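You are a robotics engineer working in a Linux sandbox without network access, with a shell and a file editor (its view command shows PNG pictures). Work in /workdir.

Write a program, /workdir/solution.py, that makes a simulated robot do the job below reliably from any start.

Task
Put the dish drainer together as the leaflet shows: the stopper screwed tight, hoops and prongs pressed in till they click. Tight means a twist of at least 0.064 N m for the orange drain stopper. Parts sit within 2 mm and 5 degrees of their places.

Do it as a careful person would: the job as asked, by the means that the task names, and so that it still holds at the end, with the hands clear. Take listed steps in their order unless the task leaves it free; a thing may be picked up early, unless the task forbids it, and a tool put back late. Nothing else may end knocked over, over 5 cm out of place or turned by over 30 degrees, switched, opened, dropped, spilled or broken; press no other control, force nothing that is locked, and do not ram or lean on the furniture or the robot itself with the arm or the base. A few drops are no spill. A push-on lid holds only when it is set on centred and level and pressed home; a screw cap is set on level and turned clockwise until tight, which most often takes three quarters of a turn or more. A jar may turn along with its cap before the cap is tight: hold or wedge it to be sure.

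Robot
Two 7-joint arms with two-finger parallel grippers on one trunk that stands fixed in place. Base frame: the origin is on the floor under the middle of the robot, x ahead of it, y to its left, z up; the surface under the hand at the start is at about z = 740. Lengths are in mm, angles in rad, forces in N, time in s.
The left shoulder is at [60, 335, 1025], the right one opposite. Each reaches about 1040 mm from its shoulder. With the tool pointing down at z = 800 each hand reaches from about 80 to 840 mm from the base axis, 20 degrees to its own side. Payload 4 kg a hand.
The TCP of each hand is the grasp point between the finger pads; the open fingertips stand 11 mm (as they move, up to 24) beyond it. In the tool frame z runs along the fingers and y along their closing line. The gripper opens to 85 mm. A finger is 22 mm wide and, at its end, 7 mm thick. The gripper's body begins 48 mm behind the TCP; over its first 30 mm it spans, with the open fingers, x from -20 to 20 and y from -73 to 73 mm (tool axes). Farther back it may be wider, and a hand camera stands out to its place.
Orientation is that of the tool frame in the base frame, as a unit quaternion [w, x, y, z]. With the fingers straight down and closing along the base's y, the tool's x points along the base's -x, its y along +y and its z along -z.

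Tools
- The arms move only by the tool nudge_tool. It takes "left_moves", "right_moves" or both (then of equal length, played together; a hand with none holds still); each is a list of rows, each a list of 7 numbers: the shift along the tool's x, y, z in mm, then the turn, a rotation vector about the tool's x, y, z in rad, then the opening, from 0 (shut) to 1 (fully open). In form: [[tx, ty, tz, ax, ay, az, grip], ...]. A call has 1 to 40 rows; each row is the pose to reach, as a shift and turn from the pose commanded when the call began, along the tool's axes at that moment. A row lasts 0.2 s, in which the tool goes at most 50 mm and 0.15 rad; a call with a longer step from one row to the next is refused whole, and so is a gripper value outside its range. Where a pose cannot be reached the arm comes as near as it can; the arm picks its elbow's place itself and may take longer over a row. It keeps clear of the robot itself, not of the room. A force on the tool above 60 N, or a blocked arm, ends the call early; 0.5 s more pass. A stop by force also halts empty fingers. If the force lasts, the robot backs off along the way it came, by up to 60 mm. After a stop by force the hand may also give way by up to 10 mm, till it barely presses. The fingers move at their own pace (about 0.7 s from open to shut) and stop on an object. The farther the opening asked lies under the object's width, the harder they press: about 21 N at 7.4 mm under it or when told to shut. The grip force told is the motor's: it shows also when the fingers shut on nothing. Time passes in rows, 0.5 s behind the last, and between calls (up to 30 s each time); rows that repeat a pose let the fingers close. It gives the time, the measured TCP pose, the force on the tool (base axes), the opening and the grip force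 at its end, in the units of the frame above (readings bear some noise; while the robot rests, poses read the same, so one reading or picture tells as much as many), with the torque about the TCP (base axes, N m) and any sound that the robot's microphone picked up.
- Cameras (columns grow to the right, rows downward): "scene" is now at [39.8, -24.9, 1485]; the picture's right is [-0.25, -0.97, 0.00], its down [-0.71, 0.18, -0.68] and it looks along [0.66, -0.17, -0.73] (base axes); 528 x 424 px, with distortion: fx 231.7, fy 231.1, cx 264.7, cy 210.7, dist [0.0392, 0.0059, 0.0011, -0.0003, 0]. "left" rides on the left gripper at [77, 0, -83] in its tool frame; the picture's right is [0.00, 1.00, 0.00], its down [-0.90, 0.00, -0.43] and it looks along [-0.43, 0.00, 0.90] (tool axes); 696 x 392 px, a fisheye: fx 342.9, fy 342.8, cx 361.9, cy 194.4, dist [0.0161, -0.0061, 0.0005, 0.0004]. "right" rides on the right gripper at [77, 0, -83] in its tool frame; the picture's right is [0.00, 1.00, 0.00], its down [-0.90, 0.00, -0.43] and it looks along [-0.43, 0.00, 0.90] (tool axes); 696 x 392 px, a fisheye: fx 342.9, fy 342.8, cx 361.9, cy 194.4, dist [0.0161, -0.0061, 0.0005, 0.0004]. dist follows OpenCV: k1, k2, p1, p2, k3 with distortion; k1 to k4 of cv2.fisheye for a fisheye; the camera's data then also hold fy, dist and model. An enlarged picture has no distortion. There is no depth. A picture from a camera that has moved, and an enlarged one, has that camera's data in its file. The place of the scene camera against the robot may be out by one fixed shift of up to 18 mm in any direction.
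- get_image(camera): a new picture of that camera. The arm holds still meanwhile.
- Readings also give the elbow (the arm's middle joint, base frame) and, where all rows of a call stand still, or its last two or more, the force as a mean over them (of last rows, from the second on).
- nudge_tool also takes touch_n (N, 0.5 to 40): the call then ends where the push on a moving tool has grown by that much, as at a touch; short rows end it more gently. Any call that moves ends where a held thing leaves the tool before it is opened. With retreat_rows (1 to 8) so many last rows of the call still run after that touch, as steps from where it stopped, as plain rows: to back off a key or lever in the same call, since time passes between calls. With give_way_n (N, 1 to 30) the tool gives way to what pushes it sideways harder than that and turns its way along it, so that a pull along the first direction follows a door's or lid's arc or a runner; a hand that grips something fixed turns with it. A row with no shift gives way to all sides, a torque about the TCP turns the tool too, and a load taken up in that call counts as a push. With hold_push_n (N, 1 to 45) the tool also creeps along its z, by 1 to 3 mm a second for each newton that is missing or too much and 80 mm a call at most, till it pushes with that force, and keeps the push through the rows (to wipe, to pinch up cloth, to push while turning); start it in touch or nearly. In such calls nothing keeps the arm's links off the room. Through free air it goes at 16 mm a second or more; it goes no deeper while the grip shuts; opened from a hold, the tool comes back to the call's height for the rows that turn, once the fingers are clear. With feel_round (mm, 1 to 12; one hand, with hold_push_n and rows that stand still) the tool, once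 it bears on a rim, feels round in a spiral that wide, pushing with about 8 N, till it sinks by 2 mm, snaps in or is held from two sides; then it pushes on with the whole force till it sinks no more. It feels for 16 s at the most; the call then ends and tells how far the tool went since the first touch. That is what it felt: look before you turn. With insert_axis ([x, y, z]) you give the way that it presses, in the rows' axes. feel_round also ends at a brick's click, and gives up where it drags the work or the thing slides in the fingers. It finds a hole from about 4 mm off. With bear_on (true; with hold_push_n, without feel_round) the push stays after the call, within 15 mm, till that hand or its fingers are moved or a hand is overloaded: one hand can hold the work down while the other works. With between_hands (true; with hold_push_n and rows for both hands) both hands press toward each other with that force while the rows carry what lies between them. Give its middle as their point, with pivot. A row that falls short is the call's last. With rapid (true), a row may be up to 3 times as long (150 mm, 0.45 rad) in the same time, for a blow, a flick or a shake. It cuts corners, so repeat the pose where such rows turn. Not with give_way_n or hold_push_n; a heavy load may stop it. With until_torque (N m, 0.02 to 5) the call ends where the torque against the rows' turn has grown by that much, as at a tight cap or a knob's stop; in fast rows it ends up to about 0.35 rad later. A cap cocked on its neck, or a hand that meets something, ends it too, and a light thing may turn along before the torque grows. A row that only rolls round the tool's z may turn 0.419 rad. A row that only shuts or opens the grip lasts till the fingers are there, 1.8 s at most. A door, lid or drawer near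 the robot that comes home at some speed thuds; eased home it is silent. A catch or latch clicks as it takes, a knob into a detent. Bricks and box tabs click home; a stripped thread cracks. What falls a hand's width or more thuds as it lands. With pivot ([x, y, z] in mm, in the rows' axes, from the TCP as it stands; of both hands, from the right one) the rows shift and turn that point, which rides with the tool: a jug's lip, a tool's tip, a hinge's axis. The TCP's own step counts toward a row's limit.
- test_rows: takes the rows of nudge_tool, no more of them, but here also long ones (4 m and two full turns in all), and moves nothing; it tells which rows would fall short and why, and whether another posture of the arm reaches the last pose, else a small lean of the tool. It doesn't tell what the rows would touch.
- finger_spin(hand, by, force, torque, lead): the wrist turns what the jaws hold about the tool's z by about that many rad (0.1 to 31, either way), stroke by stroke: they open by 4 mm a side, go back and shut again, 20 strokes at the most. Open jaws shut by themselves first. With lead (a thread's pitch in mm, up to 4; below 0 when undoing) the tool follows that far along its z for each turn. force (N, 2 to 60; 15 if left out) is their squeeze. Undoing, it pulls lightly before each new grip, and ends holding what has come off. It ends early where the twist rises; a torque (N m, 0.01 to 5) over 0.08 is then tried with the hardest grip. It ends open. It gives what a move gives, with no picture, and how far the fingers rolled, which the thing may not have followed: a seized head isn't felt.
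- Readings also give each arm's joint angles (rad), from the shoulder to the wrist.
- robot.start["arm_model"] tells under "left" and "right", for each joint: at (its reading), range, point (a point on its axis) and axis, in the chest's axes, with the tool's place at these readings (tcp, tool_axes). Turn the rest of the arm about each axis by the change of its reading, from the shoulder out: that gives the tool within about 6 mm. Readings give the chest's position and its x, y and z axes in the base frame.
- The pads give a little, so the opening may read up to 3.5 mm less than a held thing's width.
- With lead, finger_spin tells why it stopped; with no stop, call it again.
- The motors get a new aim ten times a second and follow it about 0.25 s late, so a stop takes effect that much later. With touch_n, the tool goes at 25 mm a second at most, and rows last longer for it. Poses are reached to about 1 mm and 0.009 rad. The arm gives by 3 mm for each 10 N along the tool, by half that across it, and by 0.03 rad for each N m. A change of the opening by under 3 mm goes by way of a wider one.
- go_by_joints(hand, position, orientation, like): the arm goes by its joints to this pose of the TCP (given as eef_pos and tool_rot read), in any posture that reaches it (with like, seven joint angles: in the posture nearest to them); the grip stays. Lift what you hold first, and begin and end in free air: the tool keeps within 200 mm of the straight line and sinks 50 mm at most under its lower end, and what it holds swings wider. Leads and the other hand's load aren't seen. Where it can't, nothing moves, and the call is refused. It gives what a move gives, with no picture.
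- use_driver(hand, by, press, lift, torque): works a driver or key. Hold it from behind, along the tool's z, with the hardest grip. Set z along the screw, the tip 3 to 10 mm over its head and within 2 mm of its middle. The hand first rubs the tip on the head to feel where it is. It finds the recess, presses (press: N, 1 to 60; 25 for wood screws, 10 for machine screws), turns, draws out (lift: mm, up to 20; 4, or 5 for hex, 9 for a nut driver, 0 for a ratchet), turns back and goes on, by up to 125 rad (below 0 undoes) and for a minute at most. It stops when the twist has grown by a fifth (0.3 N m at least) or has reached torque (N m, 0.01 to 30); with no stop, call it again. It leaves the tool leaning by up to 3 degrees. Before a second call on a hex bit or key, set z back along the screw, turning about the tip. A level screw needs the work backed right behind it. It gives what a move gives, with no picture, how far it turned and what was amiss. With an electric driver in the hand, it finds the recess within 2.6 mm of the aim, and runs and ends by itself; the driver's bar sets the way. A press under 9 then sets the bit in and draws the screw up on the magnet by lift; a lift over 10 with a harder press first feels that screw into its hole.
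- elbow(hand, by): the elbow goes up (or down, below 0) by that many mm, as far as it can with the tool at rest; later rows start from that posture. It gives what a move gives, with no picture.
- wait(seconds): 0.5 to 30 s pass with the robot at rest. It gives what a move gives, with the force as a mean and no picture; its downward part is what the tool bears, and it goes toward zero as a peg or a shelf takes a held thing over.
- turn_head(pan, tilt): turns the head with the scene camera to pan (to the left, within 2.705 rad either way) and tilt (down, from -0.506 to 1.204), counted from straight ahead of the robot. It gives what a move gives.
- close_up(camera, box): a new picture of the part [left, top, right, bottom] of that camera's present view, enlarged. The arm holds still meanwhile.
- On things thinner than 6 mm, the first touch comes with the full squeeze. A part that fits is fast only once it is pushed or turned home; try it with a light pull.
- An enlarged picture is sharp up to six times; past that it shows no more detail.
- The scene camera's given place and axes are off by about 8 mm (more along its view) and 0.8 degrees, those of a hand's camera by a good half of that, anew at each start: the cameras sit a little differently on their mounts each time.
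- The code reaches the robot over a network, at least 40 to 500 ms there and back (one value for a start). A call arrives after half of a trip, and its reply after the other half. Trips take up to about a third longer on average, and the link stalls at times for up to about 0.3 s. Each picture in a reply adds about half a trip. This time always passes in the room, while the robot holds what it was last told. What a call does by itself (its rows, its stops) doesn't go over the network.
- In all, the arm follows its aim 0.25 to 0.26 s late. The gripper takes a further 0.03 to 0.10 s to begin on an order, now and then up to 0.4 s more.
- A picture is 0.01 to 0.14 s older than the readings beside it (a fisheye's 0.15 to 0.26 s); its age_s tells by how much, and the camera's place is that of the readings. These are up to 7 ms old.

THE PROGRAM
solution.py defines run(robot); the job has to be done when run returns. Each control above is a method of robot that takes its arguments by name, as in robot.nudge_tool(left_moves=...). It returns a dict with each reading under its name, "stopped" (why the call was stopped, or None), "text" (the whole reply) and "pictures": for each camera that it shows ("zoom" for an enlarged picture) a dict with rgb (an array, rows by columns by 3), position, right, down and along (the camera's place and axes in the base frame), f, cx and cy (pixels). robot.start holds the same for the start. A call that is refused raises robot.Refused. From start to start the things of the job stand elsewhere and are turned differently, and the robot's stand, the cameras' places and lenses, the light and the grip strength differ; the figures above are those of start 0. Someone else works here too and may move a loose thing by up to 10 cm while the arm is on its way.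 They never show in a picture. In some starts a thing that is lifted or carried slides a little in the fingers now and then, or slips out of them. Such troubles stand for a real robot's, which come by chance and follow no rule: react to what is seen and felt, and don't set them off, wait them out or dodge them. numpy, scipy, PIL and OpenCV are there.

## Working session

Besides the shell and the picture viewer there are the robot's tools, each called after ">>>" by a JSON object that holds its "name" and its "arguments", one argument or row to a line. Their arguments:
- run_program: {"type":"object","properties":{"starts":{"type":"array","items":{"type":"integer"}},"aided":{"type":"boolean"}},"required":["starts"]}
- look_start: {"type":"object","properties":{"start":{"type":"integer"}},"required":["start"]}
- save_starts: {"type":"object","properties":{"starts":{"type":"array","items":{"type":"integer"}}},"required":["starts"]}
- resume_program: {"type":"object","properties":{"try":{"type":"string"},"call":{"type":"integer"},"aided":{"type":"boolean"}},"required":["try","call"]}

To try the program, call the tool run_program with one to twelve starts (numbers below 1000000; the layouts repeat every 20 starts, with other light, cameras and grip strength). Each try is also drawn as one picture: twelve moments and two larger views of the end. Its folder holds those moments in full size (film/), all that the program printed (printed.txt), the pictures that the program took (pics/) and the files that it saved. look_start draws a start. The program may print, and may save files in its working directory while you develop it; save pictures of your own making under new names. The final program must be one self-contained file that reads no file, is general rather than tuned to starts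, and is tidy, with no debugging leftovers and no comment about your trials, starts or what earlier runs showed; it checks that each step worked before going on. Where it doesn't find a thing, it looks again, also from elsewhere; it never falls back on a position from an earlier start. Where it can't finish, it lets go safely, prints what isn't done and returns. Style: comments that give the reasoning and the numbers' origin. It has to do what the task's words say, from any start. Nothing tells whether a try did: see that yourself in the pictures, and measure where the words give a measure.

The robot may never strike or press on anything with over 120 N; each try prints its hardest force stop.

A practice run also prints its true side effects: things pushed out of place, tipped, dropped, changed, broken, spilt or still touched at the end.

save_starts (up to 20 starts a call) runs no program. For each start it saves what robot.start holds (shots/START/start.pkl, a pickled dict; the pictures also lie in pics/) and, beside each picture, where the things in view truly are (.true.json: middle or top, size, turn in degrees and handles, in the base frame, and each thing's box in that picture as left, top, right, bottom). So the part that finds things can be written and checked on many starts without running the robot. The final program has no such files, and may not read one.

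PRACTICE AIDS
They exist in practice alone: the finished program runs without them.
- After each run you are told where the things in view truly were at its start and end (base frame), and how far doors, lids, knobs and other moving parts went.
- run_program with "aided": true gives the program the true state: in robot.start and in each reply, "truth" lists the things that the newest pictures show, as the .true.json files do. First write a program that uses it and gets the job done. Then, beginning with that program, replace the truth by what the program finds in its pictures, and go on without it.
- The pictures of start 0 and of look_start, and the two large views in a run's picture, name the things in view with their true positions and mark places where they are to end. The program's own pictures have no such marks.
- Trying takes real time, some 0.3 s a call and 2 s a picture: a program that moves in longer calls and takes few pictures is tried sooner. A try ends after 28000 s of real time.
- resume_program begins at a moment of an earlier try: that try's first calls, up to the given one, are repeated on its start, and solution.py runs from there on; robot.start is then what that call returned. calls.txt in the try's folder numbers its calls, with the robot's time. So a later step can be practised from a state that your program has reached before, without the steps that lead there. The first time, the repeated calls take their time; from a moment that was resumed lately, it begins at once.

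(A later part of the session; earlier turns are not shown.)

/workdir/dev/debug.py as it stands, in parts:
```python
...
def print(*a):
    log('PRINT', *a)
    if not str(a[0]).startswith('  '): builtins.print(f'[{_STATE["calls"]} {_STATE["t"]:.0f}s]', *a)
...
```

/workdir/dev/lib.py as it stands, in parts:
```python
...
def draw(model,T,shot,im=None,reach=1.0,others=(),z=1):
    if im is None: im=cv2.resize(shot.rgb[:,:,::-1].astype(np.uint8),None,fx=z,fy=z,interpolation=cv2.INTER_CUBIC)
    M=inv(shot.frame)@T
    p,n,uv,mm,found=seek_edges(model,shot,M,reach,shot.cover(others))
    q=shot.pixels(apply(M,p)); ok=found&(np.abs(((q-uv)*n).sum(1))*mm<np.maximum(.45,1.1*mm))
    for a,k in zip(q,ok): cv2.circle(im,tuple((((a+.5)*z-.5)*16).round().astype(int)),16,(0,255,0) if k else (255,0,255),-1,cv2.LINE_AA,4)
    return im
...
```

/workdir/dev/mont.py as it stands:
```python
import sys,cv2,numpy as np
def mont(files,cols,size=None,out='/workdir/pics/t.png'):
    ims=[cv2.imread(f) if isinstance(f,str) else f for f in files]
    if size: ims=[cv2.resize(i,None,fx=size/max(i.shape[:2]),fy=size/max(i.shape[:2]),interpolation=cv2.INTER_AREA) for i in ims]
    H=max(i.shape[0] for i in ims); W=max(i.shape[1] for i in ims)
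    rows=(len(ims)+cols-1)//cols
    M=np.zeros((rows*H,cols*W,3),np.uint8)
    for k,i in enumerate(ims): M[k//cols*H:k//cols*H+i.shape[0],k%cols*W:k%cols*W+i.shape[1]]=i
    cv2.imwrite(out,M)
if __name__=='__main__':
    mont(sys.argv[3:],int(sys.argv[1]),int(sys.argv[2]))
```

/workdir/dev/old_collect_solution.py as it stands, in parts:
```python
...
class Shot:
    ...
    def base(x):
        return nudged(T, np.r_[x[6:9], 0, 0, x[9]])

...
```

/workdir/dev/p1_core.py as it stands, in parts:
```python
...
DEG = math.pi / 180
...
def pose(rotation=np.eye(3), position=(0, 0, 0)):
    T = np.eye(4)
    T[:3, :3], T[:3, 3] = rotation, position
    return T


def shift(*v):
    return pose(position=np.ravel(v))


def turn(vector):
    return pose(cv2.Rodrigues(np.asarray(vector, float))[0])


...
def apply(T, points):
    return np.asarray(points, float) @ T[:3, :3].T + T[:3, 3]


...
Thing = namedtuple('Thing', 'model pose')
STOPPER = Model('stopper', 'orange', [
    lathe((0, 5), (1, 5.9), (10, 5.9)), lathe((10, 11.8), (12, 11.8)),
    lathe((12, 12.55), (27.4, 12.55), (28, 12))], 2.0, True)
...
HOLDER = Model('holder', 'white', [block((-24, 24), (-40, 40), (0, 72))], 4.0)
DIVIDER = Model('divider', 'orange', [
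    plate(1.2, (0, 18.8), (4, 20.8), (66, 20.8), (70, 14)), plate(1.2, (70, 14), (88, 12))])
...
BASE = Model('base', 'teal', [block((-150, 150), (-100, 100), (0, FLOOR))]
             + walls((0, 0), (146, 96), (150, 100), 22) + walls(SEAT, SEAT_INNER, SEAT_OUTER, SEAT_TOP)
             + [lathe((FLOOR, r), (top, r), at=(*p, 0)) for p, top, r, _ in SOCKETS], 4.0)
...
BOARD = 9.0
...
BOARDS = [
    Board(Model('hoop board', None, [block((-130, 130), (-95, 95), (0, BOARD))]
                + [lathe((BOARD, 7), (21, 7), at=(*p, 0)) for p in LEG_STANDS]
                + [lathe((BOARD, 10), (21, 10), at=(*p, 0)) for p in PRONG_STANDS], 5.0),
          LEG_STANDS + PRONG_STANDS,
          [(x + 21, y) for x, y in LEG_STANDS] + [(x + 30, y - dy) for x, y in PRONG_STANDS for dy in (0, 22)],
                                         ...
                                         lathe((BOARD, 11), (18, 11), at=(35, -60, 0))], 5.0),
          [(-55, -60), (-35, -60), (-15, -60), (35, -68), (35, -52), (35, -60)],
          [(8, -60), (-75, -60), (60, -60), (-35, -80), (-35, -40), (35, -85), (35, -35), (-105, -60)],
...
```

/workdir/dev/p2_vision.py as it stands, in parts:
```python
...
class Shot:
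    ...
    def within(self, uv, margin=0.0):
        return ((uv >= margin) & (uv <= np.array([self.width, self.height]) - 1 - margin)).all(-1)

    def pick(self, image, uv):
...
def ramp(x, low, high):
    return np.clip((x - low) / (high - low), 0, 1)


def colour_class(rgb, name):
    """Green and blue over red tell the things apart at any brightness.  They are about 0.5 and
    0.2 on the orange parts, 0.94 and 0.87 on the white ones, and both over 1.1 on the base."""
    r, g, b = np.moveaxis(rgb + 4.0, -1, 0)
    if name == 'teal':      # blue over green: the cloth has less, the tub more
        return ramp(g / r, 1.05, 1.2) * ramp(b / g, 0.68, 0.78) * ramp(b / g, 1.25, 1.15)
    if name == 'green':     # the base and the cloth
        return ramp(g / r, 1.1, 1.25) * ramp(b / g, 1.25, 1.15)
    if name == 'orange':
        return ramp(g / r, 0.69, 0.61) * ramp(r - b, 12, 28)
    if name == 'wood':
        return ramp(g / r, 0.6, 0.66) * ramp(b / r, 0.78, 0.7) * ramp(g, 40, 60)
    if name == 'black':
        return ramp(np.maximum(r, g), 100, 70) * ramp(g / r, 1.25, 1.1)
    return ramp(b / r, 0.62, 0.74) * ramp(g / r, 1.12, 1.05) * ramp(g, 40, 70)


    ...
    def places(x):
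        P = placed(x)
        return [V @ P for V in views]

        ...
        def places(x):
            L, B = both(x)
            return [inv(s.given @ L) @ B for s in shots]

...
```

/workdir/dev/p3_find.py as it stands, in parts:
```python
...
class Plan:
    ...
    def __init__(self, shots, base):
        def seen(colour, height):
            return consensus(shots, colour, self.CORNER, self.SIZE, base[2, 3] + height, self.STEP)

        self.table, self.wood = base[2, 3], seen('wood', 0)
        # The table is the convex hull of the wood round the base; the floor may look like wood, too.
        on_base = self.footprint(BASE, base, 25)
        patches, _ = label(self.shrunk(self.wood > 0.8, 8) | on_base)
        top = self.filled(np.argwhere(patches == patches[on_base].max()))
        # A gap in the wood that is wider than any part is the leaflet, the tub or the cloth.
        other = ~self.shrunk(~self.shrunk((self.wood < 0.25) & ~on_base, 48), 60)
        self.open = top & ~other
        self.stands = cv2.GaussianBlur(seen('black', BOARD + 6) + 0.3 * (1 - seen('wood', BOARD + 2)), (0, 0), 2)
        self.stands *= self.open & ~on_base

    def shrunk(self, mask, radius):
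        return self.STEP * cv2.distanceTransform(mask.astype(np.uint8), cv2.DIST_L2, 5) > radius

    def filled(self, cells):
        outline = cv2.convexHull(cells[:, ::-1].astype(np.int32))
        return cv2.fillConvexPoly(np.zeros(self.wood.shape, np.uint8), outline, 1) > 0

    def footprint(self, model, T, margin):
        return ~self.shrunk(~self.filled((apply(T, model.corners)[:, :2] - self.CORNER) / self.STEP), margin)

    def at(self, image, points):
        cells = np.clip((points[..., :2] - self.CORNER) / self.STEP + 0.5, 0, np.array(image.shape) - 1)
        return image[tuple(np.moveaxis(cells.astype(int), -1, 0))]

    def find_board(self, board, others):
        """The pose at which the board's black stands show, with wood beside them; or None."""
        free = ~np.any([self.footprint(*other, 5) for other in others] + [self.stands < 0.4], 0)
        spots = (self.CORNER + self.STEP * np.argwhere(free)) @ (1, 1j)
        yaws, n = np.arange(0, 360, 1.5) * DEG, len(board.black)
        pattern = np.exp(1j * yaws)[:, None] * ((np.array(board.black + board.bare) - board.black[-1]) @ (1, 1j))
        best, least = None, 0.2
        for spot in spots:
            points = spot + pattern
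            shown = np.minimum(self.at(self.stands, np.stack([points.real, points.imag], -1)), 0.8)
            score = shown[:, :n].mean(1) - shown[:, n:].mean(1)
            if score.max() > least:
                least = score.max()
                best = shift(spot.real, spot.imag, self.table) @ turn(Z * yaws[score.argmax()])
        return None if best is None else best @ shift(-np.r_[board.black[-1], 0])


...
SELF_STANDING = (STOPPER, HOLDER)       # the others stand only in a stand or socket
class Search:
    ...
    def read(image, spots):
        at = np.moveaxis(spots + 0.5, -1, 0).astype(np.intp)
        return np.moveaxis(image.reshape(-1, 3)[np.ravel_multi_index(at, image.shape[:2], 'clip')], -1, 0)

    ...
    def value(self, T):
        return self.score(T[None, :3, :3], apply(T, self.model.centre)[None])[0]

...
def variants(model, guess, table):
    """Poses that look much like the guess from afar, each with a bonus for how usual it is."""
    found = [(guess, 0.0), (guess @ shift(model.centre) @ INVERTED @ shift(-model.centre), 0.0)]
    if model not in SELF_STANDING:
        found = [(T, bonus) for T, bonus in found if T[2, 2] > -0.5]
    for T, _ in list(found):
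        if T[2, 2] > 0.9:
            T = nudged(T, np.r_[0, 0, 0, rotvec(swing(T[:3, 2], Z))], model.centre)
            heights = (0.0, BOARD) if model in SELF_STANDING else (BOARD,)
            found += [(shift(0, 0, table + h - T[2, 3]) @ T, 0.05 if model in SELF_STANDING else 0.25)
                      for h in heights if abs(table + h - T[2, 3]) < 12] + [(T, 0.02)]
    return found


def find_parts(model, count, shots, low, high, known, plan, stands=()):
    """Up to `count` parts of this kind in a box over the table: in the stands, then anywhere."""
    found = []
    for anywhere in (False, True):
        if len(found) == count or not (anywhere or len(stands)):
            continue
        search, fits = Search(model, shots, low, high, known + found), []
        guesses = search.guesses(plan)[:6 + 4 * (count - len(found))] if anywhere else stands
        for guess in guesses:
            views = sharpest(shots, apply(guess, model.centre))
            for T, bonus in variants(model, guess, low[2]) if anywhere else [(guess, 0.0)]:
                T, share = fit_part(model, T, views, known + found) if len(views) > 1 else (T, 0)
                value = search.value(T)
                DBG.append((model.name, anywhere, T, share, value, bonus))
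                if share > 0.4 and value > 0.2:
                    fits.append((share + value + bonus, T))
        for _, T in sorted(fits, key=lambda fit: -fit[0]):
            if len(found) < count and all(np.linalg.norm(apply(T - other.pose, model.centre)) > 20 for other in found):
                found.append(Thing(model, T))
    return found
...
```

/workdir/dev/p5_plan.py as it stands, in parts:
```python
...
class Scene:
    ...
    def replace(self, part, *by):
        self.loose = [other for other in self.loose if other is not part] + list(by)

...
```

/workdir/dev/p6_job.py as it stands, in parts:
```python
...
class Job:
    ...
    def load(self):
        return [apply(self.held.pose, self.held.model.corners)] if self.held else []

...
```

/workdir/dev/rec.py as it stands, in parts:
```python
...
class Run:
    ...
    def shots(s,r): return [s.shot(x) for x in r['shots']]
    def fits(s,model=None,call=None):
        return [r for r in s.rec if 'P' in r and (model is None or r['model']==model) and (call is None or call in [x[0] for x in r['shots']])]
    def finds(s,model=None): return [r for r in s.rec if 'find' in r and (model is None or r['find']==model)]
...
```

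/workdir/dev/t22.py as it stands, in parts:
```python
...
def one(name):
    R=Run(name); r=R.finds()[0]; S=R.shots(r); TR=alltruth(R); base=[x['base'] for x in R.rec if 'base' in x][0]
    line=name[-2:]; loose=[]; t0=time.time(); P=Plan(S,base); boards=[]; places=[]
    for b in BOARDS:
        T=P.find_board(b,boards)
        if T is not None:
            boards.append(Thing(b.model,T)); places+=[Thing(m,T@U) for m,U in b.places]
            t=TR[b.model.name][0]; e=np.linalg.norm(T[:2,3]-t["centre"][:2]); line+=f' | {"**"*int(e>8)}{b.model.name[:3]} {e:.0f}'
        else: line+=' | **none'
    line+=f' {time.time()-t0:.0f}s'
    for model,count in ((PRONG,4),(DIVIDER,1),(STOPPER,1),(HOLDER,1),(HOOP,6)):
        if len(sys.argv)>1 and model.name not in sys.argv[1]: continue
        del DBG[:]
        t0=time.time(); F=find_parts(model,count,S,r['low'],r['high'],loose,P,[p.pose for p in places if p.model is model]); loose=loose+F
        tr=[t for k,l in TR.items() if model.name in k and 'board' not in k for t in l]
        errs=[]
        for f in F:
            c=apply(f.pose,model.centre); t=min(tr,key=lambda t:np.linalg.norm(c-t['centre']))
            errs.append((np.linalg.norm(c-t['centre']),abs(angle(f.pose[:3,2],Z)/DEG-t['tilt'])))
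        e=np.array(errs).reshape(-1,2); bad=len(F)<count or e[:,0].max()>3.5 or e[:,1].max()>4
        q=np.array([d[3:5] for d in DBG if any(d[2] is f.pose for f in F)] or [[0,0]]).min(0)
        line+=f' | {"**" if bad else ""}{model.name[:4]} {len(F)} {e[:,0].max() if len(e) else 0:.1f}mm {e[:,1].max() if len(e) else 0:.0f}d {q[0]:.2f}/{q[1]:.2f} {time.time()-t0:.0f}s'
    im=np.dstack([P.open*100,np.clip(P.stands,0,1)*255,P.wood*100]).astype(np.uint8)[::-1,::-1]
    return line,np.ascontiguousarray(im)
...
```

```bash
cd /workdir/dev; python3 - <<'E'
s=open('p2_vision.py').read()
s=s.replace("""        return ((uv >= margin) & (uv <= np.array([self.width, self.height]) - 1 - margin)).all(-1)
""","""        lit = np.linalg.norm(uv - self.middle, axis=-1) < 1.12 * self.f[0] - margin    # the lens shows 65 degrees
        return lit & ((uv >= margin) & (uv <= np.array([self.width, self.height]) - 1 - margin)).all(-1)
""")
s=s.replace("""    if name == 'green':     # the base and the cloth
        return ramp(g / r, 1.1, 1.25) * ramp(b / g, 1.25, 1.15)
""","")
open('p2_vision.py','w').write(s)
s=open('p3_find.py').read()
old=s[s.index("        # The table is the convex hull"):s.index("    def shrunk(")]
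new='''        # A gap in the wood that is far wider than any part is the floor, the leaflet, the tub or the cloth.
        on_base = self.footprint(BASE, base, 25)
        self.open = self.shrunk(~self.shrunk(~(self.shrunk(self.wood > 0.6, 8) | on_base), 85), 70)
        self.stands = cv2.GaussianBlur(seen('black', BOARD + 6) + 0.3 * (1 - seen('wood', BOARD + 2)), (0, 0), 2)
        self.stands *= self.open & ~on_base

'''
s=s.replace(old,new)
old=s[s.index("    def filled("):s.index("    def at(")]
new='''    def footprint(self, model, T, margin):
        cells = (apply(T, model.corners)[:, :2] - self.CORNER) / self.STEP
        outline = cv2.convexHull(cells[:, ::-1].astype(np.int32))
        return ~self.shrunk(cv2.fillConvexPoly(np.ones(self.wood.shape, np.uint8), outline, 0), margin)

'''
s=s.replace(old,new)
old=s[s.index("    def find_board("):s.index("        yaws, n = np")]
new='''    def find_board(self, board, near, within):
        """The pose near a place at which the board's black stands show, with wood beside them; or None."""
        spots = (self.CORNER + self.STEP * np.argwhere(self.stands > 0.4)) @ (1, 1j)
        spots = spots[abs(spots - near[:2] @ (1, 1j)) < within]
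'''
s=s.replace(old,new)
s=s.replace("""                value = search.value(T)
""","""                value = search.value(T) + 0.3 * (model is HOLDER and T[2, 2] > 0.5)     # its rim is harder to fit
""")
open('p3_find.py','w').write(s)
s=open('t22.py').read()
old=s[s.index("    for b in BOARDS:"):s.index("    line+=f' {time.time()-t0:.0f}s'")]
new='''    def board(b,near,within):
        T=P.find_board(b,near,within)
        if T is None: return ' | **none'
        places.extend(Thing(m,T@U) for m,U in b.places)
        t=TR[b.model.name][0]; e=np.linalg.norm(T[:2,3]-t["centre"][:2]); return f' | {"**"*int(e>8)}{b.model.name[:3]} {e:.0f}'
    line+=board(BOARDS[0],base[:3,3],700)
'''
s=s.replace(old,new)
s=s.replace("    im=np.dstack(","        if model is DIVIDER: line+=board(BOARDS[1],F[0].pose[:3,3],90)\n    im=np.dstack(")
open('t22.py','w').write(s)
E
export OMP_NUM_THREADS=1 OPENBLAS_NUM_THREADS=1; time python3 t22.py | sed -e 's/ [0-9]*s |/ |/g'
```

```text
20 | hoo 6 | **pron 4 3.8mm 0d 0.55/0.73 | **divi 1 5.2mm 0d 0.66/0.57 | **fit 74 | stop 1 2.5mm 0d 0.58/0.59 | hold 1 0.7mm 1d 0.66/1.27 | hoop 6 1.7mm 0d 0.67/0.53 1s
21 | hoo 3 | pron 4 2.2mm 0d 0.77/0.78 | divi 1 2.3mm 0d 0.46/0.46 | fit 2 | stop 1 1.5mm 0d 0.56/0.71 | hold 1 2.5mm 0d 0.64/1.04 | hoop 6 2.0mm 0d 0.67/0.53 1s
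22 | hoo 4 | pron 4 1.6mm 0d 0.81/0.71 | divi 1 0.7mm 0d 0.65/0.51 | fit 4 | stop 1 0.9mm 0d 0.88/0.93 | hold 1 0.5mm 0d 0.81/1.24 | hoop 6 1.6mm 0d 0.72/0.77 1s
23 | hoo 4 | pron 4 2.5mm 0d 0.59/0.84 | divi 1 1.8mm 0d 0.68/0.48 | **fit 77 | stop 1 1.8mm 0d 0.63/0.80 | hold 1 2.8mm 0d 0.61/1.27 | hoop 6 2.9mm 0d 0.71/0.67 1s
24 | hoo 5 | pron 4 1.7mm 0d 0.67/0.79 | divi 1 0.7mm 0d 0.77/0.53 | fit 3 | stop 1 0.6mm 0d 0.63/0.73 | hold 1 0.6mm 0d 0.70/1.29 | hoop 6 2.7mm 0d 0.65/0.55 1s
25 | hoo 4 | pron 4 1.3mm 0d 0.80/0.67 | divi 1 1.3mm 0d 0.54/0.46 | fit 1 | **stop 1 2.0mm 7d 0.72/0.82 | hold 1 1.2mm 0d 0.81/1.26 | hoop 6 1.6mm 0d 0.67/0.72 1s
26 | hoo 6 | **pron 4 3.6mm 0d 0.41/0.31 | divi 1 1.5mm 0d 0.77/0.58 | fit 1 | stop 1 0.9mm 0d 0.79/0.91 | hold 1 1.0mm 0d 0.76/1.29 | hoop 6 3.1mm 0d 0.61/0.45 1s
27 | hoo 2 | pron 4 0.9mm 0d 0.81/0.77 | **divi 1 2.5mm 4d 0.61/0.56 | fit 2 | stop 1 1.0mm 0d 0.79/0.94 | hold 1 1.0mm 0d 0.66/1.29 | hoop 6 1.4mm 0d 0.68/0.67 1s
28 | hoo 0 | pron 4 1.3mm 0d 0.83/0.77 | divi 1 1.6mm 0d 0.72/0.53 | fit 4 | stop 1 1.7mm 0d 0.86/0.95 | hold 1 2.0mm 0d 0.80/1.30 | hoop 6 1.4mm 0d 0.73/0.69 1s
29 | hoo 2 | pron 4 2.8mm 0d 0.76/0.33 | divi 1 1.6mm 0d 0.53/0.60 | fit 4 | stop 1 1.8mm 0d 0.65/0.77 | hold 1 1.2mm 0d 0.95/1.24 | hoop 6 1.2mm 0d 0.70/0.68 1s
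30 | hoo 5 | **pron 3 13.2mm 0d 0.57/0.26 | divi 1 1.0mm 0d 0.60/0.54 | fit 2 | stop 1 0.7mm 0d 0.82/0.81 | **hold 1 4.6mm 79d 0.70/0.67 | hoop 6 2.2mm 0d 0.74/0.53 1s
31 | hoo 2 | pron 4 1.7mm 0d 0.61/0.63 | divi 1 1.5mm 0d 0.55/0.48 | fit 5 | stop 1 1.2mm 0d 0.59/0.69 | hold 1 2.0mm 2d 0.60/1.22 | hoop 6 1.6mm 0d 0.67/0.74 1s
32 | hoo 5 | pron 4 3.0mm 0d 0.67/0.83 | divi 1 1.0mm 0d 0.59/0.41 | fit 5 | stop 1 0.7mm 2d 0.64/0.84 | hold 1 1.2mm 0d 0.79/1.23 | hoop 6 2.2mm 0d 0.63/0.68 1s
33 | hoo 2 | pron 4 1.5mm 0d 0.82/0.70 | divi 1 1.1mm 0d 0.68/0.46 | fit 2 | stop 1 1.3mm 0d 0.77/0.79 | hold 1 1.9mm 0d 0.67/1.09 | hoop 6 2.3mm 0d 0.73/0.66 1s
34 | hoo 1 | pron 4 1.9mm 0d 0.68/0.70 | divi 1 2.1mm 0d 0.76/0.52 | fit 3 | stop 1 1.8mm 0d 0.87/0.96 | hold 1 1.9mm 0d 0.83/1.29 | hoop 6 1.9mm 0d 0.64/0.66 1s
35 | hoo 2 | pron 4 2.3mm 0d 0.70/0.74 | divi 1 1.6mm 0d 0.53/0.54 | fit 1 | stop 1 0.6mm 0d 0.64/0.69 | hold 1 2.3mm 0d 0.72/1.09 | hoop 6 1.0mm 0d 0.64/0.67 1s
36 | hoo 4 | pron 4 1.7mm 0d 0.84/0.74 | **divi 1 3.9mm 0d 0.72/0.49 | fit 2 | stop 1 1.4mm 0d 0.79/0.76 | hold 1 1.1mm 0d 0.84/1.26 | hoop 6 2.1mm 0d 0.67/0.68 1s
37 | hoo 3 | pron 4 1.6mm 0d 0.69/0.56 | divi 1 1.0mm 0d 0.56/0.42 | fit 3 | stop 1 1.7mm 0d 0.67/0.81 | hold 1 2.5mm 0d 0.68/1.14 | hoop 6 1.3mm 0d 0.76/0.63 1s
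38 | hoo 5 | pron 4 1.4mm 0d 0.77/0.77 | **divi 1 3.9mm 0d 0.78/0.54 | fit 3 | stop 1 1.7mm 2d 0.67/0.57 | hold 1 0.8mm 0d 0.74/1.29 | hoop 6 1.9mm 0d 0.67/0.70 1s
39 | hoo 3 | pron 4 1.5mm 0d 0.69/0.75 | divi 1 1.2mm 0d 0.71/0.57 | fit 5 | stop 1 1.1mm 0d 0.52/0.71 | **hold 1 2.6mm 4d 0.67/1.22 | hoop 6 1.5mm 0d 0.70/0.62 1s
real	3m10.981s
user	6m1.541s
sys	0m3.827s
```

View /workdir/pics/t.png

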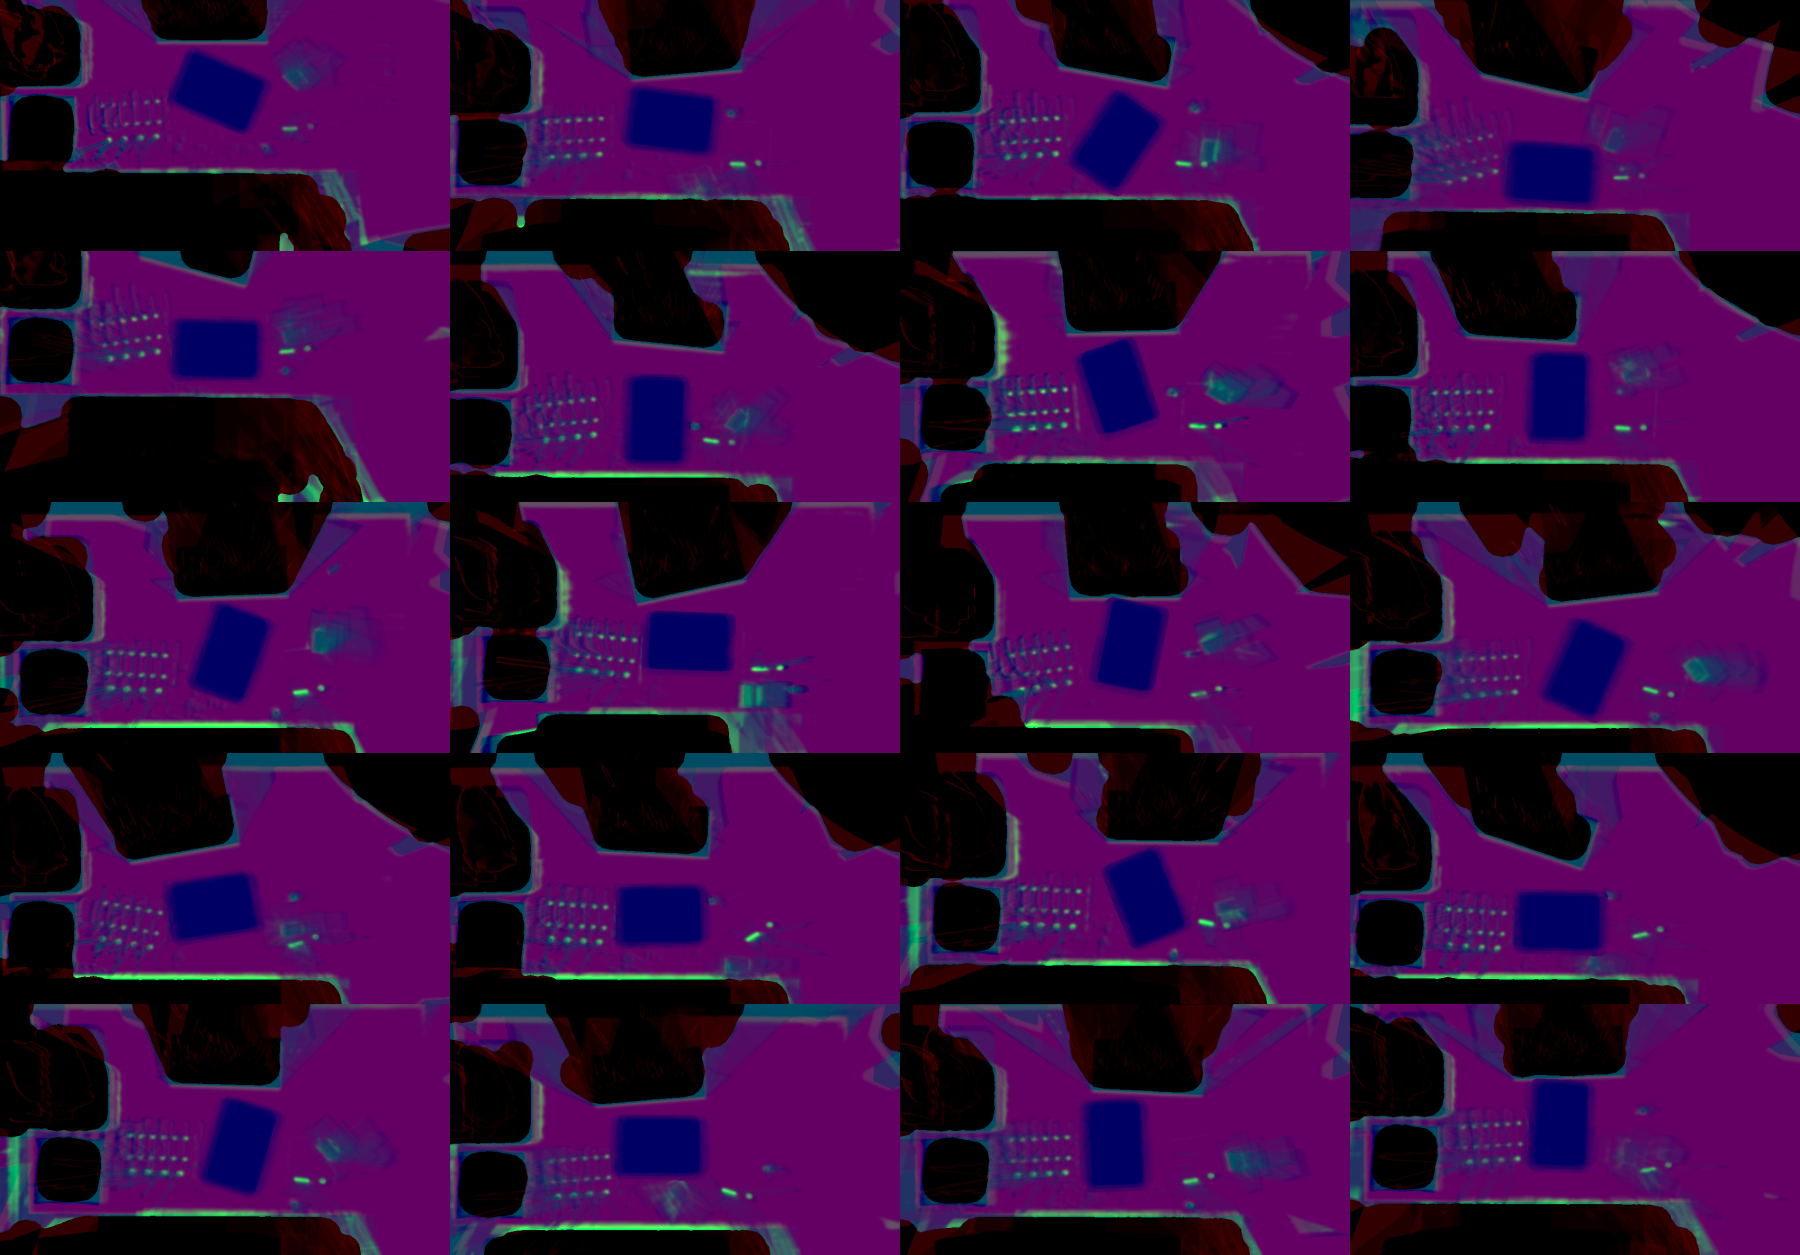

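```bash
cd /workdir/dev; python3 - <<'E'
s=open('p1_core.py').read()
s=s.replace("[(-55, -60), (-35, -60), (-15, -60), (35, -68), (35, -52), (35, -60)]","[(-55, -60), (-15, -60), (35, -68), (35, -52), (35, -60), (-35, -60)]")
open('p1_core.py','w').write(s)
s=open('p3_find.py').read()
s=s.replace("self.stands *= self.open & ~on_base","self.stands *= self.shrunk(self.open, 22) & ~on_base")
old=s[s.index("    def find_board("):s.index("        yaws, n = np")]
new='''    def find_board(self, board, others):
        """The pose at which the board's black stands show, with wood beside them; or None."""
        taken = np.any([self.footprint(*other, 5) for other in others] + [self.stands < 0.4], 0)
        spots = (self.CORNER + self.STEP * np.argwhere(~taken)) @ (1, 1j)
'''
s=s.replace(old,new)
old=s[s.index("    found = [(guess, 0.0), (guess @ shift"):s.index("    for T, _ in list(found):")]
new='''    turns = np.arange(0, 360, 90 if model is HOLDER else 180) * DEG
    found = [(guess @ shift(model.centre) @ turn(X * a) @ shift(-model.centre), 0.0) for a in turns]
    if model not in SELF_STANDING:
        found = [(T, bonus) for T, bonus in found if T[2, 2] > -0.5]
'''
s=s.replace(old,new)
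open('p3_find.py','w').write(s)
s=open('t22.py').read()
s=s.replace("def board(b,near,within):","def board(b):").replace("P.find_board(b,near,within)","P.find_board(b,boards)").replace("        places.extend(","        boards.append(Thing(b.model,T)); places.extend(")
s=s.replace("line+=board(BOARDS[0],base[:3,3],700)","line+=board(BOARDS[0])+board(BOARDS[1])").replace("        if model is DIVIDER: line+=board(BOARDS[1],F[0].pose[:3,3],90)\n","")
open('t22.py','w').write(s)
E
export OMP_NUM_THREADS=1 OPENBLAS_NUM_THREADS=1; time python3 t22.py divider,holder | sed -e 's/ [0-9]*s |/ |/g'
```

```text
20 | hoo 6 | **fit 540 | **divi 1 686.0mm 0d 0.55/0.58 | hold 1 1.2mm 1d 0.65/1.27 6s
21 | hoo 3 | fit 3 | **divi 1 703.7mm 0d 0.47/0.48 | hold 1 2.5mm 0d 0.63/1.05 6s
22 | hoo 4 | fit 5 | divi 1 0.9mm 0d 0.51/0.51 | hold 1 0.5mm 0d 0.80/1.24 6s
23 | hoo 4 | fit 3 | divi 1 3.2mm 0d 0.58/0.49 | hold 1 2.9mm 0d 0.60/1.27 6s
24 | hoo 5 | fit 2 | divi 1 1.3mm 0d 0.68/0.52 | hold 1 0.6mm 0d 0.69/1.28 6s
25 | hoo 4 | fit 3 | divi 1 0.9mm 0d 0.53/0.45 | hold 1 1.2mm 0d 0.81/1.26 5s
26 | hoo 6 | fit 2 | **divi 1 6.0mm 0d 0.59/0.39 | hold 1 0.9mm 0d 0.78/1.29 7s
27 | hoo 2 | fit 3 | divi 1 1.9mm 0d 0.48/0.49 | hold 1 1.0mm 0d 0.66/1.29 6s
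28 | hoo 0 | fit 5 | divi 1 1.5mm 0d 0.67/0.49 | hold 1 2.1mm 0d 0.79/1.30 6s
29 | hoo 2 | fit 2 | divi 1 0.6mm 0d 0.79/0.57 | **hold 0 0.0mm 0d 0.00/0.00 7s
30 | hoo 5 | fit 4 | divi 1 1.4mm 0d 0.61/0.54 | **hold 1 16.2mm 100d 0.49/0.77 6s
31 | hoo 2 | fit 6 | divi 1 2.7mm 0d 0.42/0.45 | hold 1 1.5mm 1d 0.61/1.22 6s
32 | hoo 5 | fit 2 | divi 1 1.4mm 0d 0.63/0.40 | hold 1 1.9mm 0d 0.83/1.24 6s
33 | hoo 2 | fit 3 | divi 1 1.1mm 0d 0.61/0.47 | hold 1 1.9mm 0d 0.67/1.09 6s
34 | hoo 1 | fit 2 | divi 1 1.3mm 0d 0.56/0.48 | hold 1 1.4mm 1d 0.80/1.30 5s
35 | hoo 2 | fit 3 | divi 1 1.6mm 0d 0.54/0.50 | hold 1 2.4mm 0d 0.70/1.11 6s
36 | hoo 4 | fit 4 | **divi 1 4.4mm 1d 0.75/0.52 | hold 1 1.1mm 0d 0.84/1.26 6s
37 | hoo 3 | fit 6 | divi 1 2.2mm 0d 0.46/0.45 | hold 1 2.5mm 0d 0.69/1.14 6s
38 | hoo 5 | fit 3 | divi 1 2.9mm 1d 0.69/0.54 | hold 1 0.8mm 0d 0.73/1.29 7s
39 | hoo 3 | fit 3 | **divi 1 6.1mm 0d 0.44/0.22 | hold 1 2.4mm 0d 0.72/1.28 6s
real	2m9.438s
user	4m2.865s
sys	0m2.973s
```

```bash
cd /workdir/runs/012_start1; grep -n "==\|snap\|PRINT" log.txt | cut -c1-170 | head -60
```

```text
2:[   1    2.7] == survey
3:[   1    2.7] == find_base
48:[  40   64.1] == install stopper
49:[  40   64.1] == take stopper
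50:[  40   64.1] == study stopper
71:[  60  115.2] == deliver stopper
73:[  61  117.8] == insert stopper
125:[  99  171.2] == fasten stopper
126:[  99  171.2] == screw
128:[ 105  178.5] PRINT    stroke 0.79 [ 638.8 -201.4  781.3] None [-0.01 -0.01 -0.02  0.04  0.02]
138:[ 120  205.1] PRINT    stroke 2.83 [ 637.6 -203.8  785.7] None [ 0.01  0.   -0.03 -0.04 -0.02]
140:[ 126  215.3] PRINT    stroke 2.7 [ 635.2 -201.2  784.2] None [ 0.   -0.02 -0.01  0.01 -0.02]
151:[ 142  242.6] PRINT    stroke 2.83 [ 635.3 -200.5  783. ] None [0.   0.   0.01 0.   0.04]
153:[ 148  252.6] PRINT    stroke 2.7 [ 631.5 -198.3  782.2] None [-0.02 -0.02 -0.02 -0.01  0.  ]
164:[ 164  280.1] PRINT    stroke 2.83 [ 632.2 -199.1  781.1] None [ 0.02  0.01  0.    0.   -0.01]
166:[ 170  288.6] PRINT    stroke 1.45 [ 629.4 -198.4  780.8] stopped in row 13 (right hand): the torque grew by the amount asked; the commanded pose is now the measured 
170:[ 174  292.8] PRINT    fastened stopper snaps 0 share 0.42 [-0.2  1.   0.8]
171:[ 174  292.8] == install prong
172:[ 174  292.8] == take prong
180:[ 180  302.8] == deliver prong
182:[ 181  305.5] == insert prong
192:[ 190  319.6] == fasten prong
193:[ 191  321.7]      nudge 10 {'touch_n': 19} [502.4, -337.4, 829.9] tilt 0.3 yaw 112.8 F [-0.6, 0.4, 1.7] gap 13.2 q7 -0.841 stopped in row 8 (right hand): the force o
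197:[ 195  325.1] PRINT    fastened prong snaps 1 share 0.87 [-0.  -0.3  1.7]
198:[ 195  325.1] == install prong
199:[ 195  325.1] == take prong
206:[ 200  334.5] == deliver prong
208:[ 201  337.1] == insert prong
217:[ 210  351.1]      nudge 14 {'touch_n': 4} [512.2, -265.2, 831.4] tilt 1.4 yaw 113.3 F [-0.8, 0.0, 2.7] gap 13.0 q7 -0.97  ['heard: snap']
218:[ 210  351.1] == fasten prong
223:[ 215  356.7] PRINT    fastened prong snaps 0 share 0.78 [-0.5 -0.1  0.9]
224:[ 215  356.7] == install prong
225:[ 215  356.7] == take prong
233:[ 221  366.9] == deliver prong
235:[ 222  369.5] == insert prong
244:[ 231  383.1]      nudge 14 {'touch_n': 4} [520.0, -190.7, 829.2] tilt 0.8 yaw 113.1 F [-0.1, 0.0, 0.4] gap 13.0 q7 -1.157  ['heard: snap']
245:[ 231  383.1] == fasten prong
250:[ 236  388.8] PRINT    fastened prong snaps 0 share 0.85 [-0.1 -0.5  1.5]
251:[ 236  388.8] == install prong
252:[ 236  388.8] == take prong
259:[ 241  398.0] == deliver prong
261:[ 242  400.6] == insert prong
271:[ 251  414.2] == fasten prong
272:[ 252  416.8]      nudge 10 {'touch_n': 19} [529.4, -115.8, 828.5] tilt 2.0 yaw 113.0 F [-1.8, 0.0, 0.6] gap 13.1 q7 -1.295 stopped in row 10 (right hand): the force 
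276:[ 256  420.2] PRINT    fastened prong snaps 1 share 0.81 [-0.4 -1.4  0.2]
277:[ 256  420.2] == install hoop
278:[ 256  420.2] == take hoop
286:[ 262  430.1] == deliver hoop
288:[ 263  432.7] == insert hoop
323:[ 278  451.9] == fasten hoop
324:[ 279  454.3]      nudge 9 {'touch_n': 19} [602.2, -365.1, 833.7] tilt 2.3 yaw 172.7 F [-1.0, 1.5, 15.9] gap 8.0 q7 0.052  ['heard: snap']
331:[ 286  460.6] PRINT    fastened hoop snaps 1 share 0.76 [0.3 0.3 0.3]
332:[ 286  460.6] == install hoop
333:[ 286  460.6] == take hoop
340:[ 291  469.9] == deliver hoop
342:[ 292  472.5] == insert hoop
365:[ 300  486.0] == fasten hoop
366:[ 301  488.6]      nudge 10 {'touch_n': 19} [603.3, -339.3, 834.7] tilt 2.4 yaw 172.7 F [-3.4, 0.2, 17.8] gap 7.9 q7 -0.005  ['heard: snap']
373:[ 308  495.2] PRINT    fastened hoop snaps 1 share 0.83 [-0.5  0.8  0.2]
374:[ 308  495.2] == install hoop
```

```bash
cd /workdir/dev; sed -n 166,169p ../runs/012_start1/log.txt | cut -c1-330; sed -n 71,100p ../runs/012_start1/log.txt | cut -c1-200; python3 - <<'E'
import pickle
R=pickle.load(open('/workdir/runs/012_start1/rec.pkl','rb'))
for r in R:
    if r.get('truth') and r['call']>180: print(r['truth'][:3]); break
E
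```

```text
[ 170  288.6] PRINT    stroke 1.45 [ 629.4 -198.4  780.8] stopped in row 13 (right hand): the torque grew by the amount asked; the commanded pose is now the measured one [-0.03 -0.03 -0.07 -0.03 -0.05]
[ 171  290.2]      nudge 2  [630.2, -198.1, 780.9] tilt 0.4 yaw 107.4 F [-0.4, 0.9, 0.1] gap 42.1 q7 -1.253  
[ 172  292.8]      nudge 10  [630.1, -198.6, 893.7] tilt 0.4 yaw 107.4 F [-0.1, -0.7, 0.3] gap 42.1 q7 -1.297  
[ 174  292.8]   fit stopper pics [173, 174] q 0.42 moved 1.6 [629.7, -197.6, 761.7] tilt 0.6 yaw 82.7  | err [-0.3, 0.4, 0.7] true tilt 0 yaw -165.0
[  60  115.2] == deliver stopper
[  61  117.8]      nudge 10  [617.7, -458.9, 897.9] tilt 0.2 yaw 89.8 F [-0.1, 0.7, -0.5] gap 26.3 q7 -1.126  
[  61  117.8] == insert stopper
[  62  120.0]      nudge 8  [636.2, -204.0, 897.7] tilt 0.3 yaw 83.4 F [0.9, -0.6, 0.4] gap 26.3 q7 -1.682  
[  64  120.0]   fit stopper pics [63, 64] q 0.69 moved 1.7 [635.7, -202.6, 880.3] tilt 0.2 yaw 83.3  | err [-0.3, 2.4, -0.7] true tilt 0 yaw 25.0
[  64  120.0]   fit stopper pics [63, 64] q 0.66 moved 2.5 [635.7, -202.6, 880.1] tilt 8.0 yaw 83.3  | err [-0.3, 2.4, -0.9] true tilt 0 yaw 25.0
[  64  120.0]   fit stopper pics [63, 64] q 0.77 moved 1.8 [635.8, -202.1, 880.3] tilt 8.7 yaw 83.2  | err [-0.2, 2.9, -0.7] true tilt 0 yaw 25.0
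[  64  120.0]   fit base pics [63, 64] q 0.89 moved 0.8 [585.9, -242.0, 751.6] tilt 0.1 yaw 82.9  | err [-1.1, 1.0, 0.6] true tilt 0 yaw 83.0
[  65  125.2]      nudge 6 {'touch_n': 8} [636.3, -205.2, 799.0] tilt 8.5 yaw 83.3 F [-0.3, 0.4, 0.2] gap 26.3 q7 -1.765  
[  67  125.2]   fit stopper pics [66, 67] q 0.62 moved 0.5 [635.8, -206.0, 782.3] tilt 0.1 yaw 83.2  | err [-0.2, 3.0, -0.7] true tilt 9 yaw 24.0
[  67  125.2]   fit stopper pics [66, 67] q 0.71 moved 0.4 [635.8, -206.1, 781.9] tilt 8.1 yaw 83.2  | err [-0.2, 2.9, -1.1] true tilt 9 yaw 24.0
[  67  125.2]   fit base pics [66, 67] q 0.99 moved 1.4 [586.3, -241.6, 752.4] tilt 0.1 yaw 82.8  | err [-0.7, 1.4, 1.4] true tilt 0 yaw 83.0
[  68  126.8]      nudge 3 {'touch_n': 8} [637.2, -206.6, 795.4] tilt 0.8 yaw 82.8 F [0.0, -0.2, 1.2] gap 26.3 q7 -1.667  
[  69  127.8]      nudge 2 {'touch_n': 8} [636.2, -205.7, 794.2] tilt 0.2 yaw 83.7 F [0.0, 0.8, -0.3] gap 26.3 q7 -1.641  
[  70  128.7]      nudge 2 {'touch_n': 8} [636.4, -205.3, 795.4] tilt 0.5 yaw 83.2 F [-0.7, 0.9, 0.1] gap 26.3 q7 -1.656  
[  71  129.7]      nudge 2 {'touch_n': 8} [636.3, -206.4, 794.3] tilt 0.6 yaw 83.2 F [-0.5, -0.1, -0.1] gap 26.3 q7 -1.655  
[  73  129.7]   fit stopper pics [72, 73] q 0.60 moved 0.1 [635.8, -204.8, 777.0] tilt 0.2 yaw 83.1  | err [-0.2, 3.2, -1.0] true tilt 1 yaw 25.0
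[  73  129.7]   fit stopper pics [72, 73] q 0.62 moved 1.1 [635.7, -204.6, 776.5] tilt 8.2 yaw 83.1  | err [-0.3, 3.4, -1.5] true tilt 1 yaw 25.0
[  73  129.7]   fit stopper pics [72, 73] q 0.76 moved 0.6 [635.8, -204.8, 777.4] tilt 8.3 yaw 83.1  | err [-0.2, 3.2, -0.6] true tilt 1 yaw 25.0
[  73  129.7]   fit base pics [72, 73] q 0.94 moved 0.4 [586.4, -241.7, 752.3] tilt 0.1 yaw 82.8  | err [-0.6, 1.3, 1.3] true tilt 0 yaw 83.0
[  74  131.3]      nudge 3 {'touch_n': 8} [636.9, -204.5, 795.3] tilt 8.8 yaw 83.4 F [-0.8, 0.1, -1.1] gap 26.3 q7 -1.768  
[  75  132.3]      nudge 2 {'touch_n': 8} [637.3, -203.3, 794.1] tilt 8.7 yaw 83.3 F [0.4, 0.0, -0.1] gap 26.3 q7 -1.768  
[  76  133.3]      nudge 2 {'touch_n': 8} [638.2, -204.6, 795.2] tilt 8.8 yaw 83.3 F [0.4, -0.2, -0.1] gap 26.3 q7 -1.77  
[  77  134.3]      nudge 2 {'touch_n': 8} [636.6, -203.2, 794.6] tilt 8.8 yaw 82.8 F [0.3, 0.0, 0.4] gap 26.3 q7 -1.778  
[  79  134.3]   fit stopper pics [78, 79] q 0.64 moved 0.4 [635.9, -204.3, 778.0] tilt 0.2 yaw 82.8  | err [-0.1, 2.7, -1.0] true tilt 9 yaw 24.0
[  79  134.3]   fit stopper pics [78, 79] q 0.68 moved 0.3 [635.9, -204.4, 777.6] tilt 8.4 yaw 82.7  | err [-0.1, 2.6, -1.4] true tilt 9 yaw 24.0
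[  79  134.3]   fit stopper pics [78, 79] q 0.79 moved 0.8 [636.0, -203.9, 778.5] tilt 8.3 yaw 82.8  | err [-0.0, 3.1, -0.5] true tilt 9 yaw 24.0
[  79  134.3]   fit base pics [78, 79] q 0.96 moved 0.3 [586.3, -241.8, 752.1] tilt 0.1 yaw 82.9  | err [-0.7, 1.2, 1.1] true tilt 0 yaw 83.0
[  80  135.9]      nudge 3 {'touch_n': 8} [637.3, -202.3, 793.2] tilt 17.0 yaw 82.9 F [0.7, 0.1, 0.1] gap 26.3 q7 -1.869  
[  81  137.0]      nudge 2 {'touch_n': 8} [637.4, -201.3, 794.3] tilt 16.9 yaw 82.8 F [-0.4, 0.4, -0.4] gap 26.3 q7 -1.874  
```

```bash
cd /workdir/dev; sed -n 50,70p ../runs/012_start1/log.txt | cut -c1-200; cat > t27.py <<'E'
from rec import *
R=Run('012_start1'); ims=[]
r=R.fits('stopper',64)[0]; S=R.shots(r)
for T in (r['T'],r['P']):
    ims.append(draw(STOPPER,T,S[1],reach=1.5,z=1))
r=R.finds('stopper')[1]; S=R.shots(r)
for s in S: ims.append(draw(STOPPER,r['found'][0],s,reach=1.5,z=1))
r=R.fits('stopper')
for x in r[:2]: ims.append(draw(STOPPER,x['P'],R.shots(x)[0],reach=1.5,z=1))
print([i.shape for i in ims])
mont(ims,4,450)
E
python3 t27.py
```

```text
[  40   64.1] == study stopper
[  41   86.1]      nudge 6  [572.9, -428.3, 902.7] tilt 25.7 yaw -34.1 F [-0.8, -0.2, 0.3] gap 85.3 q7 1.944  
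[  42   86.9]      nudge 1  [572.8, -428.6, 902.9] tilt 25.7 yaw -34.1 F [0.1, 0.0, 0.8] gap 85.3 q7 1.944  
[  44   92.2]      nudge 23  [644.7, -436.9, 910.5] tilt 18.4 yaw -154.5 F [0.0, 0.0, 0.4] gap 85.3 q7 0.541  
[  45   93.0]      nudge 1  [644.6, -436.8, 910.8] tilt 18.3 yaw -154.4 F [0.6, -0.2, -0.1] gap 85.3 q7 0.543  
[  47   98.2]      nudge 22  [614.1, -492.4, 911.1] tilt 17.1 yaw 84.9 F [0.1, -0.5, 0.5] gap 85.3 q7 -0.998  
[  48   99.0]      nudge 1  [614.1, -492.1, 911.1] tilt 17.1 yaw 84.9 F [0.6, -0.2, -0.2] gap 85.3 q7 -0.998  
[  49   99.0] find stopper 1 of 1 pics [43, 46, 49] 1.1s
[  49   99.0]       [617.7, -459.8, 754.2] tilt 0.0 yaw 149.9  | err [-0.3, 0.2, 0.2] true tilt 0 yaw 31.0
[  49   99.0] plan stopper [617.7, -459.8, 754.2] tilt 0.0 yaw 149.9 24 0.1s grasp [0.0, 0.0, 29.9] tilt 0 cost 0.00 pick 0.00 gap 41.5
[  50  101.7]      nudge 4  [617.4, -460.5, 891.5] tilt 0.5 yaw 89.9 F [-0.2, -0.1, -0.6] gap 41.6 q7 -1.115  
[  51  101.7]   fit stopper pics [51] q 0.74 moved 1.6 [617.8, -459.4, 754.3] tilt 0.0 yaw 94.7  | err [-0.2, 0.6, 0.3] true tilt 0 yaw 31.0
[  52  106.0]      nudge 5 {'touch_n': 8} [617.4, -459.7, 807.0] tilt 0.2 yaw 89.8 F [0.0, 0.0, -1.7] gap 41.6 q7 -1.093  
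[  53  106.0]   fit stopper pics [53] q 0.66 moved 1.9 [618.0, -458.8, 754.3] tilt 0.0 yaw 96.1  | err [-0.0, 1.2, 0.3] true tilt 0 yaw 31.0
[  54  108.0]      nudge 2 {'touch_n': 8} [618.2, -460.2, 781.7] tilt 0.3 yaw 89.8 F [0.7, 0.4, 0.0] gap 41.6 q7 -1.075  
[  55  109.0]      nudge 2 {'touch_n': 8} [618.4, -459.1, 783.0] tilt 0.3 yaw 89.8 F [1.2, -0.2, -0.2] gap 41.6 q7 -1.077  
[  56  110.0]      nudge 2 {'touch_n': 8} [617.8, -459.4, 782.6] tilt 0.6 yaw 90.3 F [-0.6, 0.2, 0.9] gap 41.6 q7 -1.072  
[  57  111.0]      nudge 2 {'touch_n': 8} [619.2, -460.2, 782.4] tilt 0.2 yaw 89.8 F [-0.7, 0.4, -0.6] gap 41.6 q7 -1.077  
[  58  112.0]      nudge 2 {'touch_n': 8} [618.5, -459.3, 782.3] tilt 0.2 yaw 89.8 F [-0.1, 0.6, -0.6] gap 41.6 q7 -1.077  
[  59  113.8]      nudge 6 {'touch_n': 5} [618.4, -459.3, 770.3] tilt 0.2 yaw 89.8 F [0.2, -0.3, -0.1] gap 41.6 q7 -1.072  
[  60  115.2]      nudge 2  [618.5, -459.3, 770.5] tilt 0.2 yaw 89.8 F [-0.1, -0.1, 0.4] gap 26.3 q7 -1.072  
[(696, 696, 3), (696, 696, 3), (696, 696, 3), (696, 696, 3), (696, 696, 3), (696, 696, 3), (696, 696, 3)]
```

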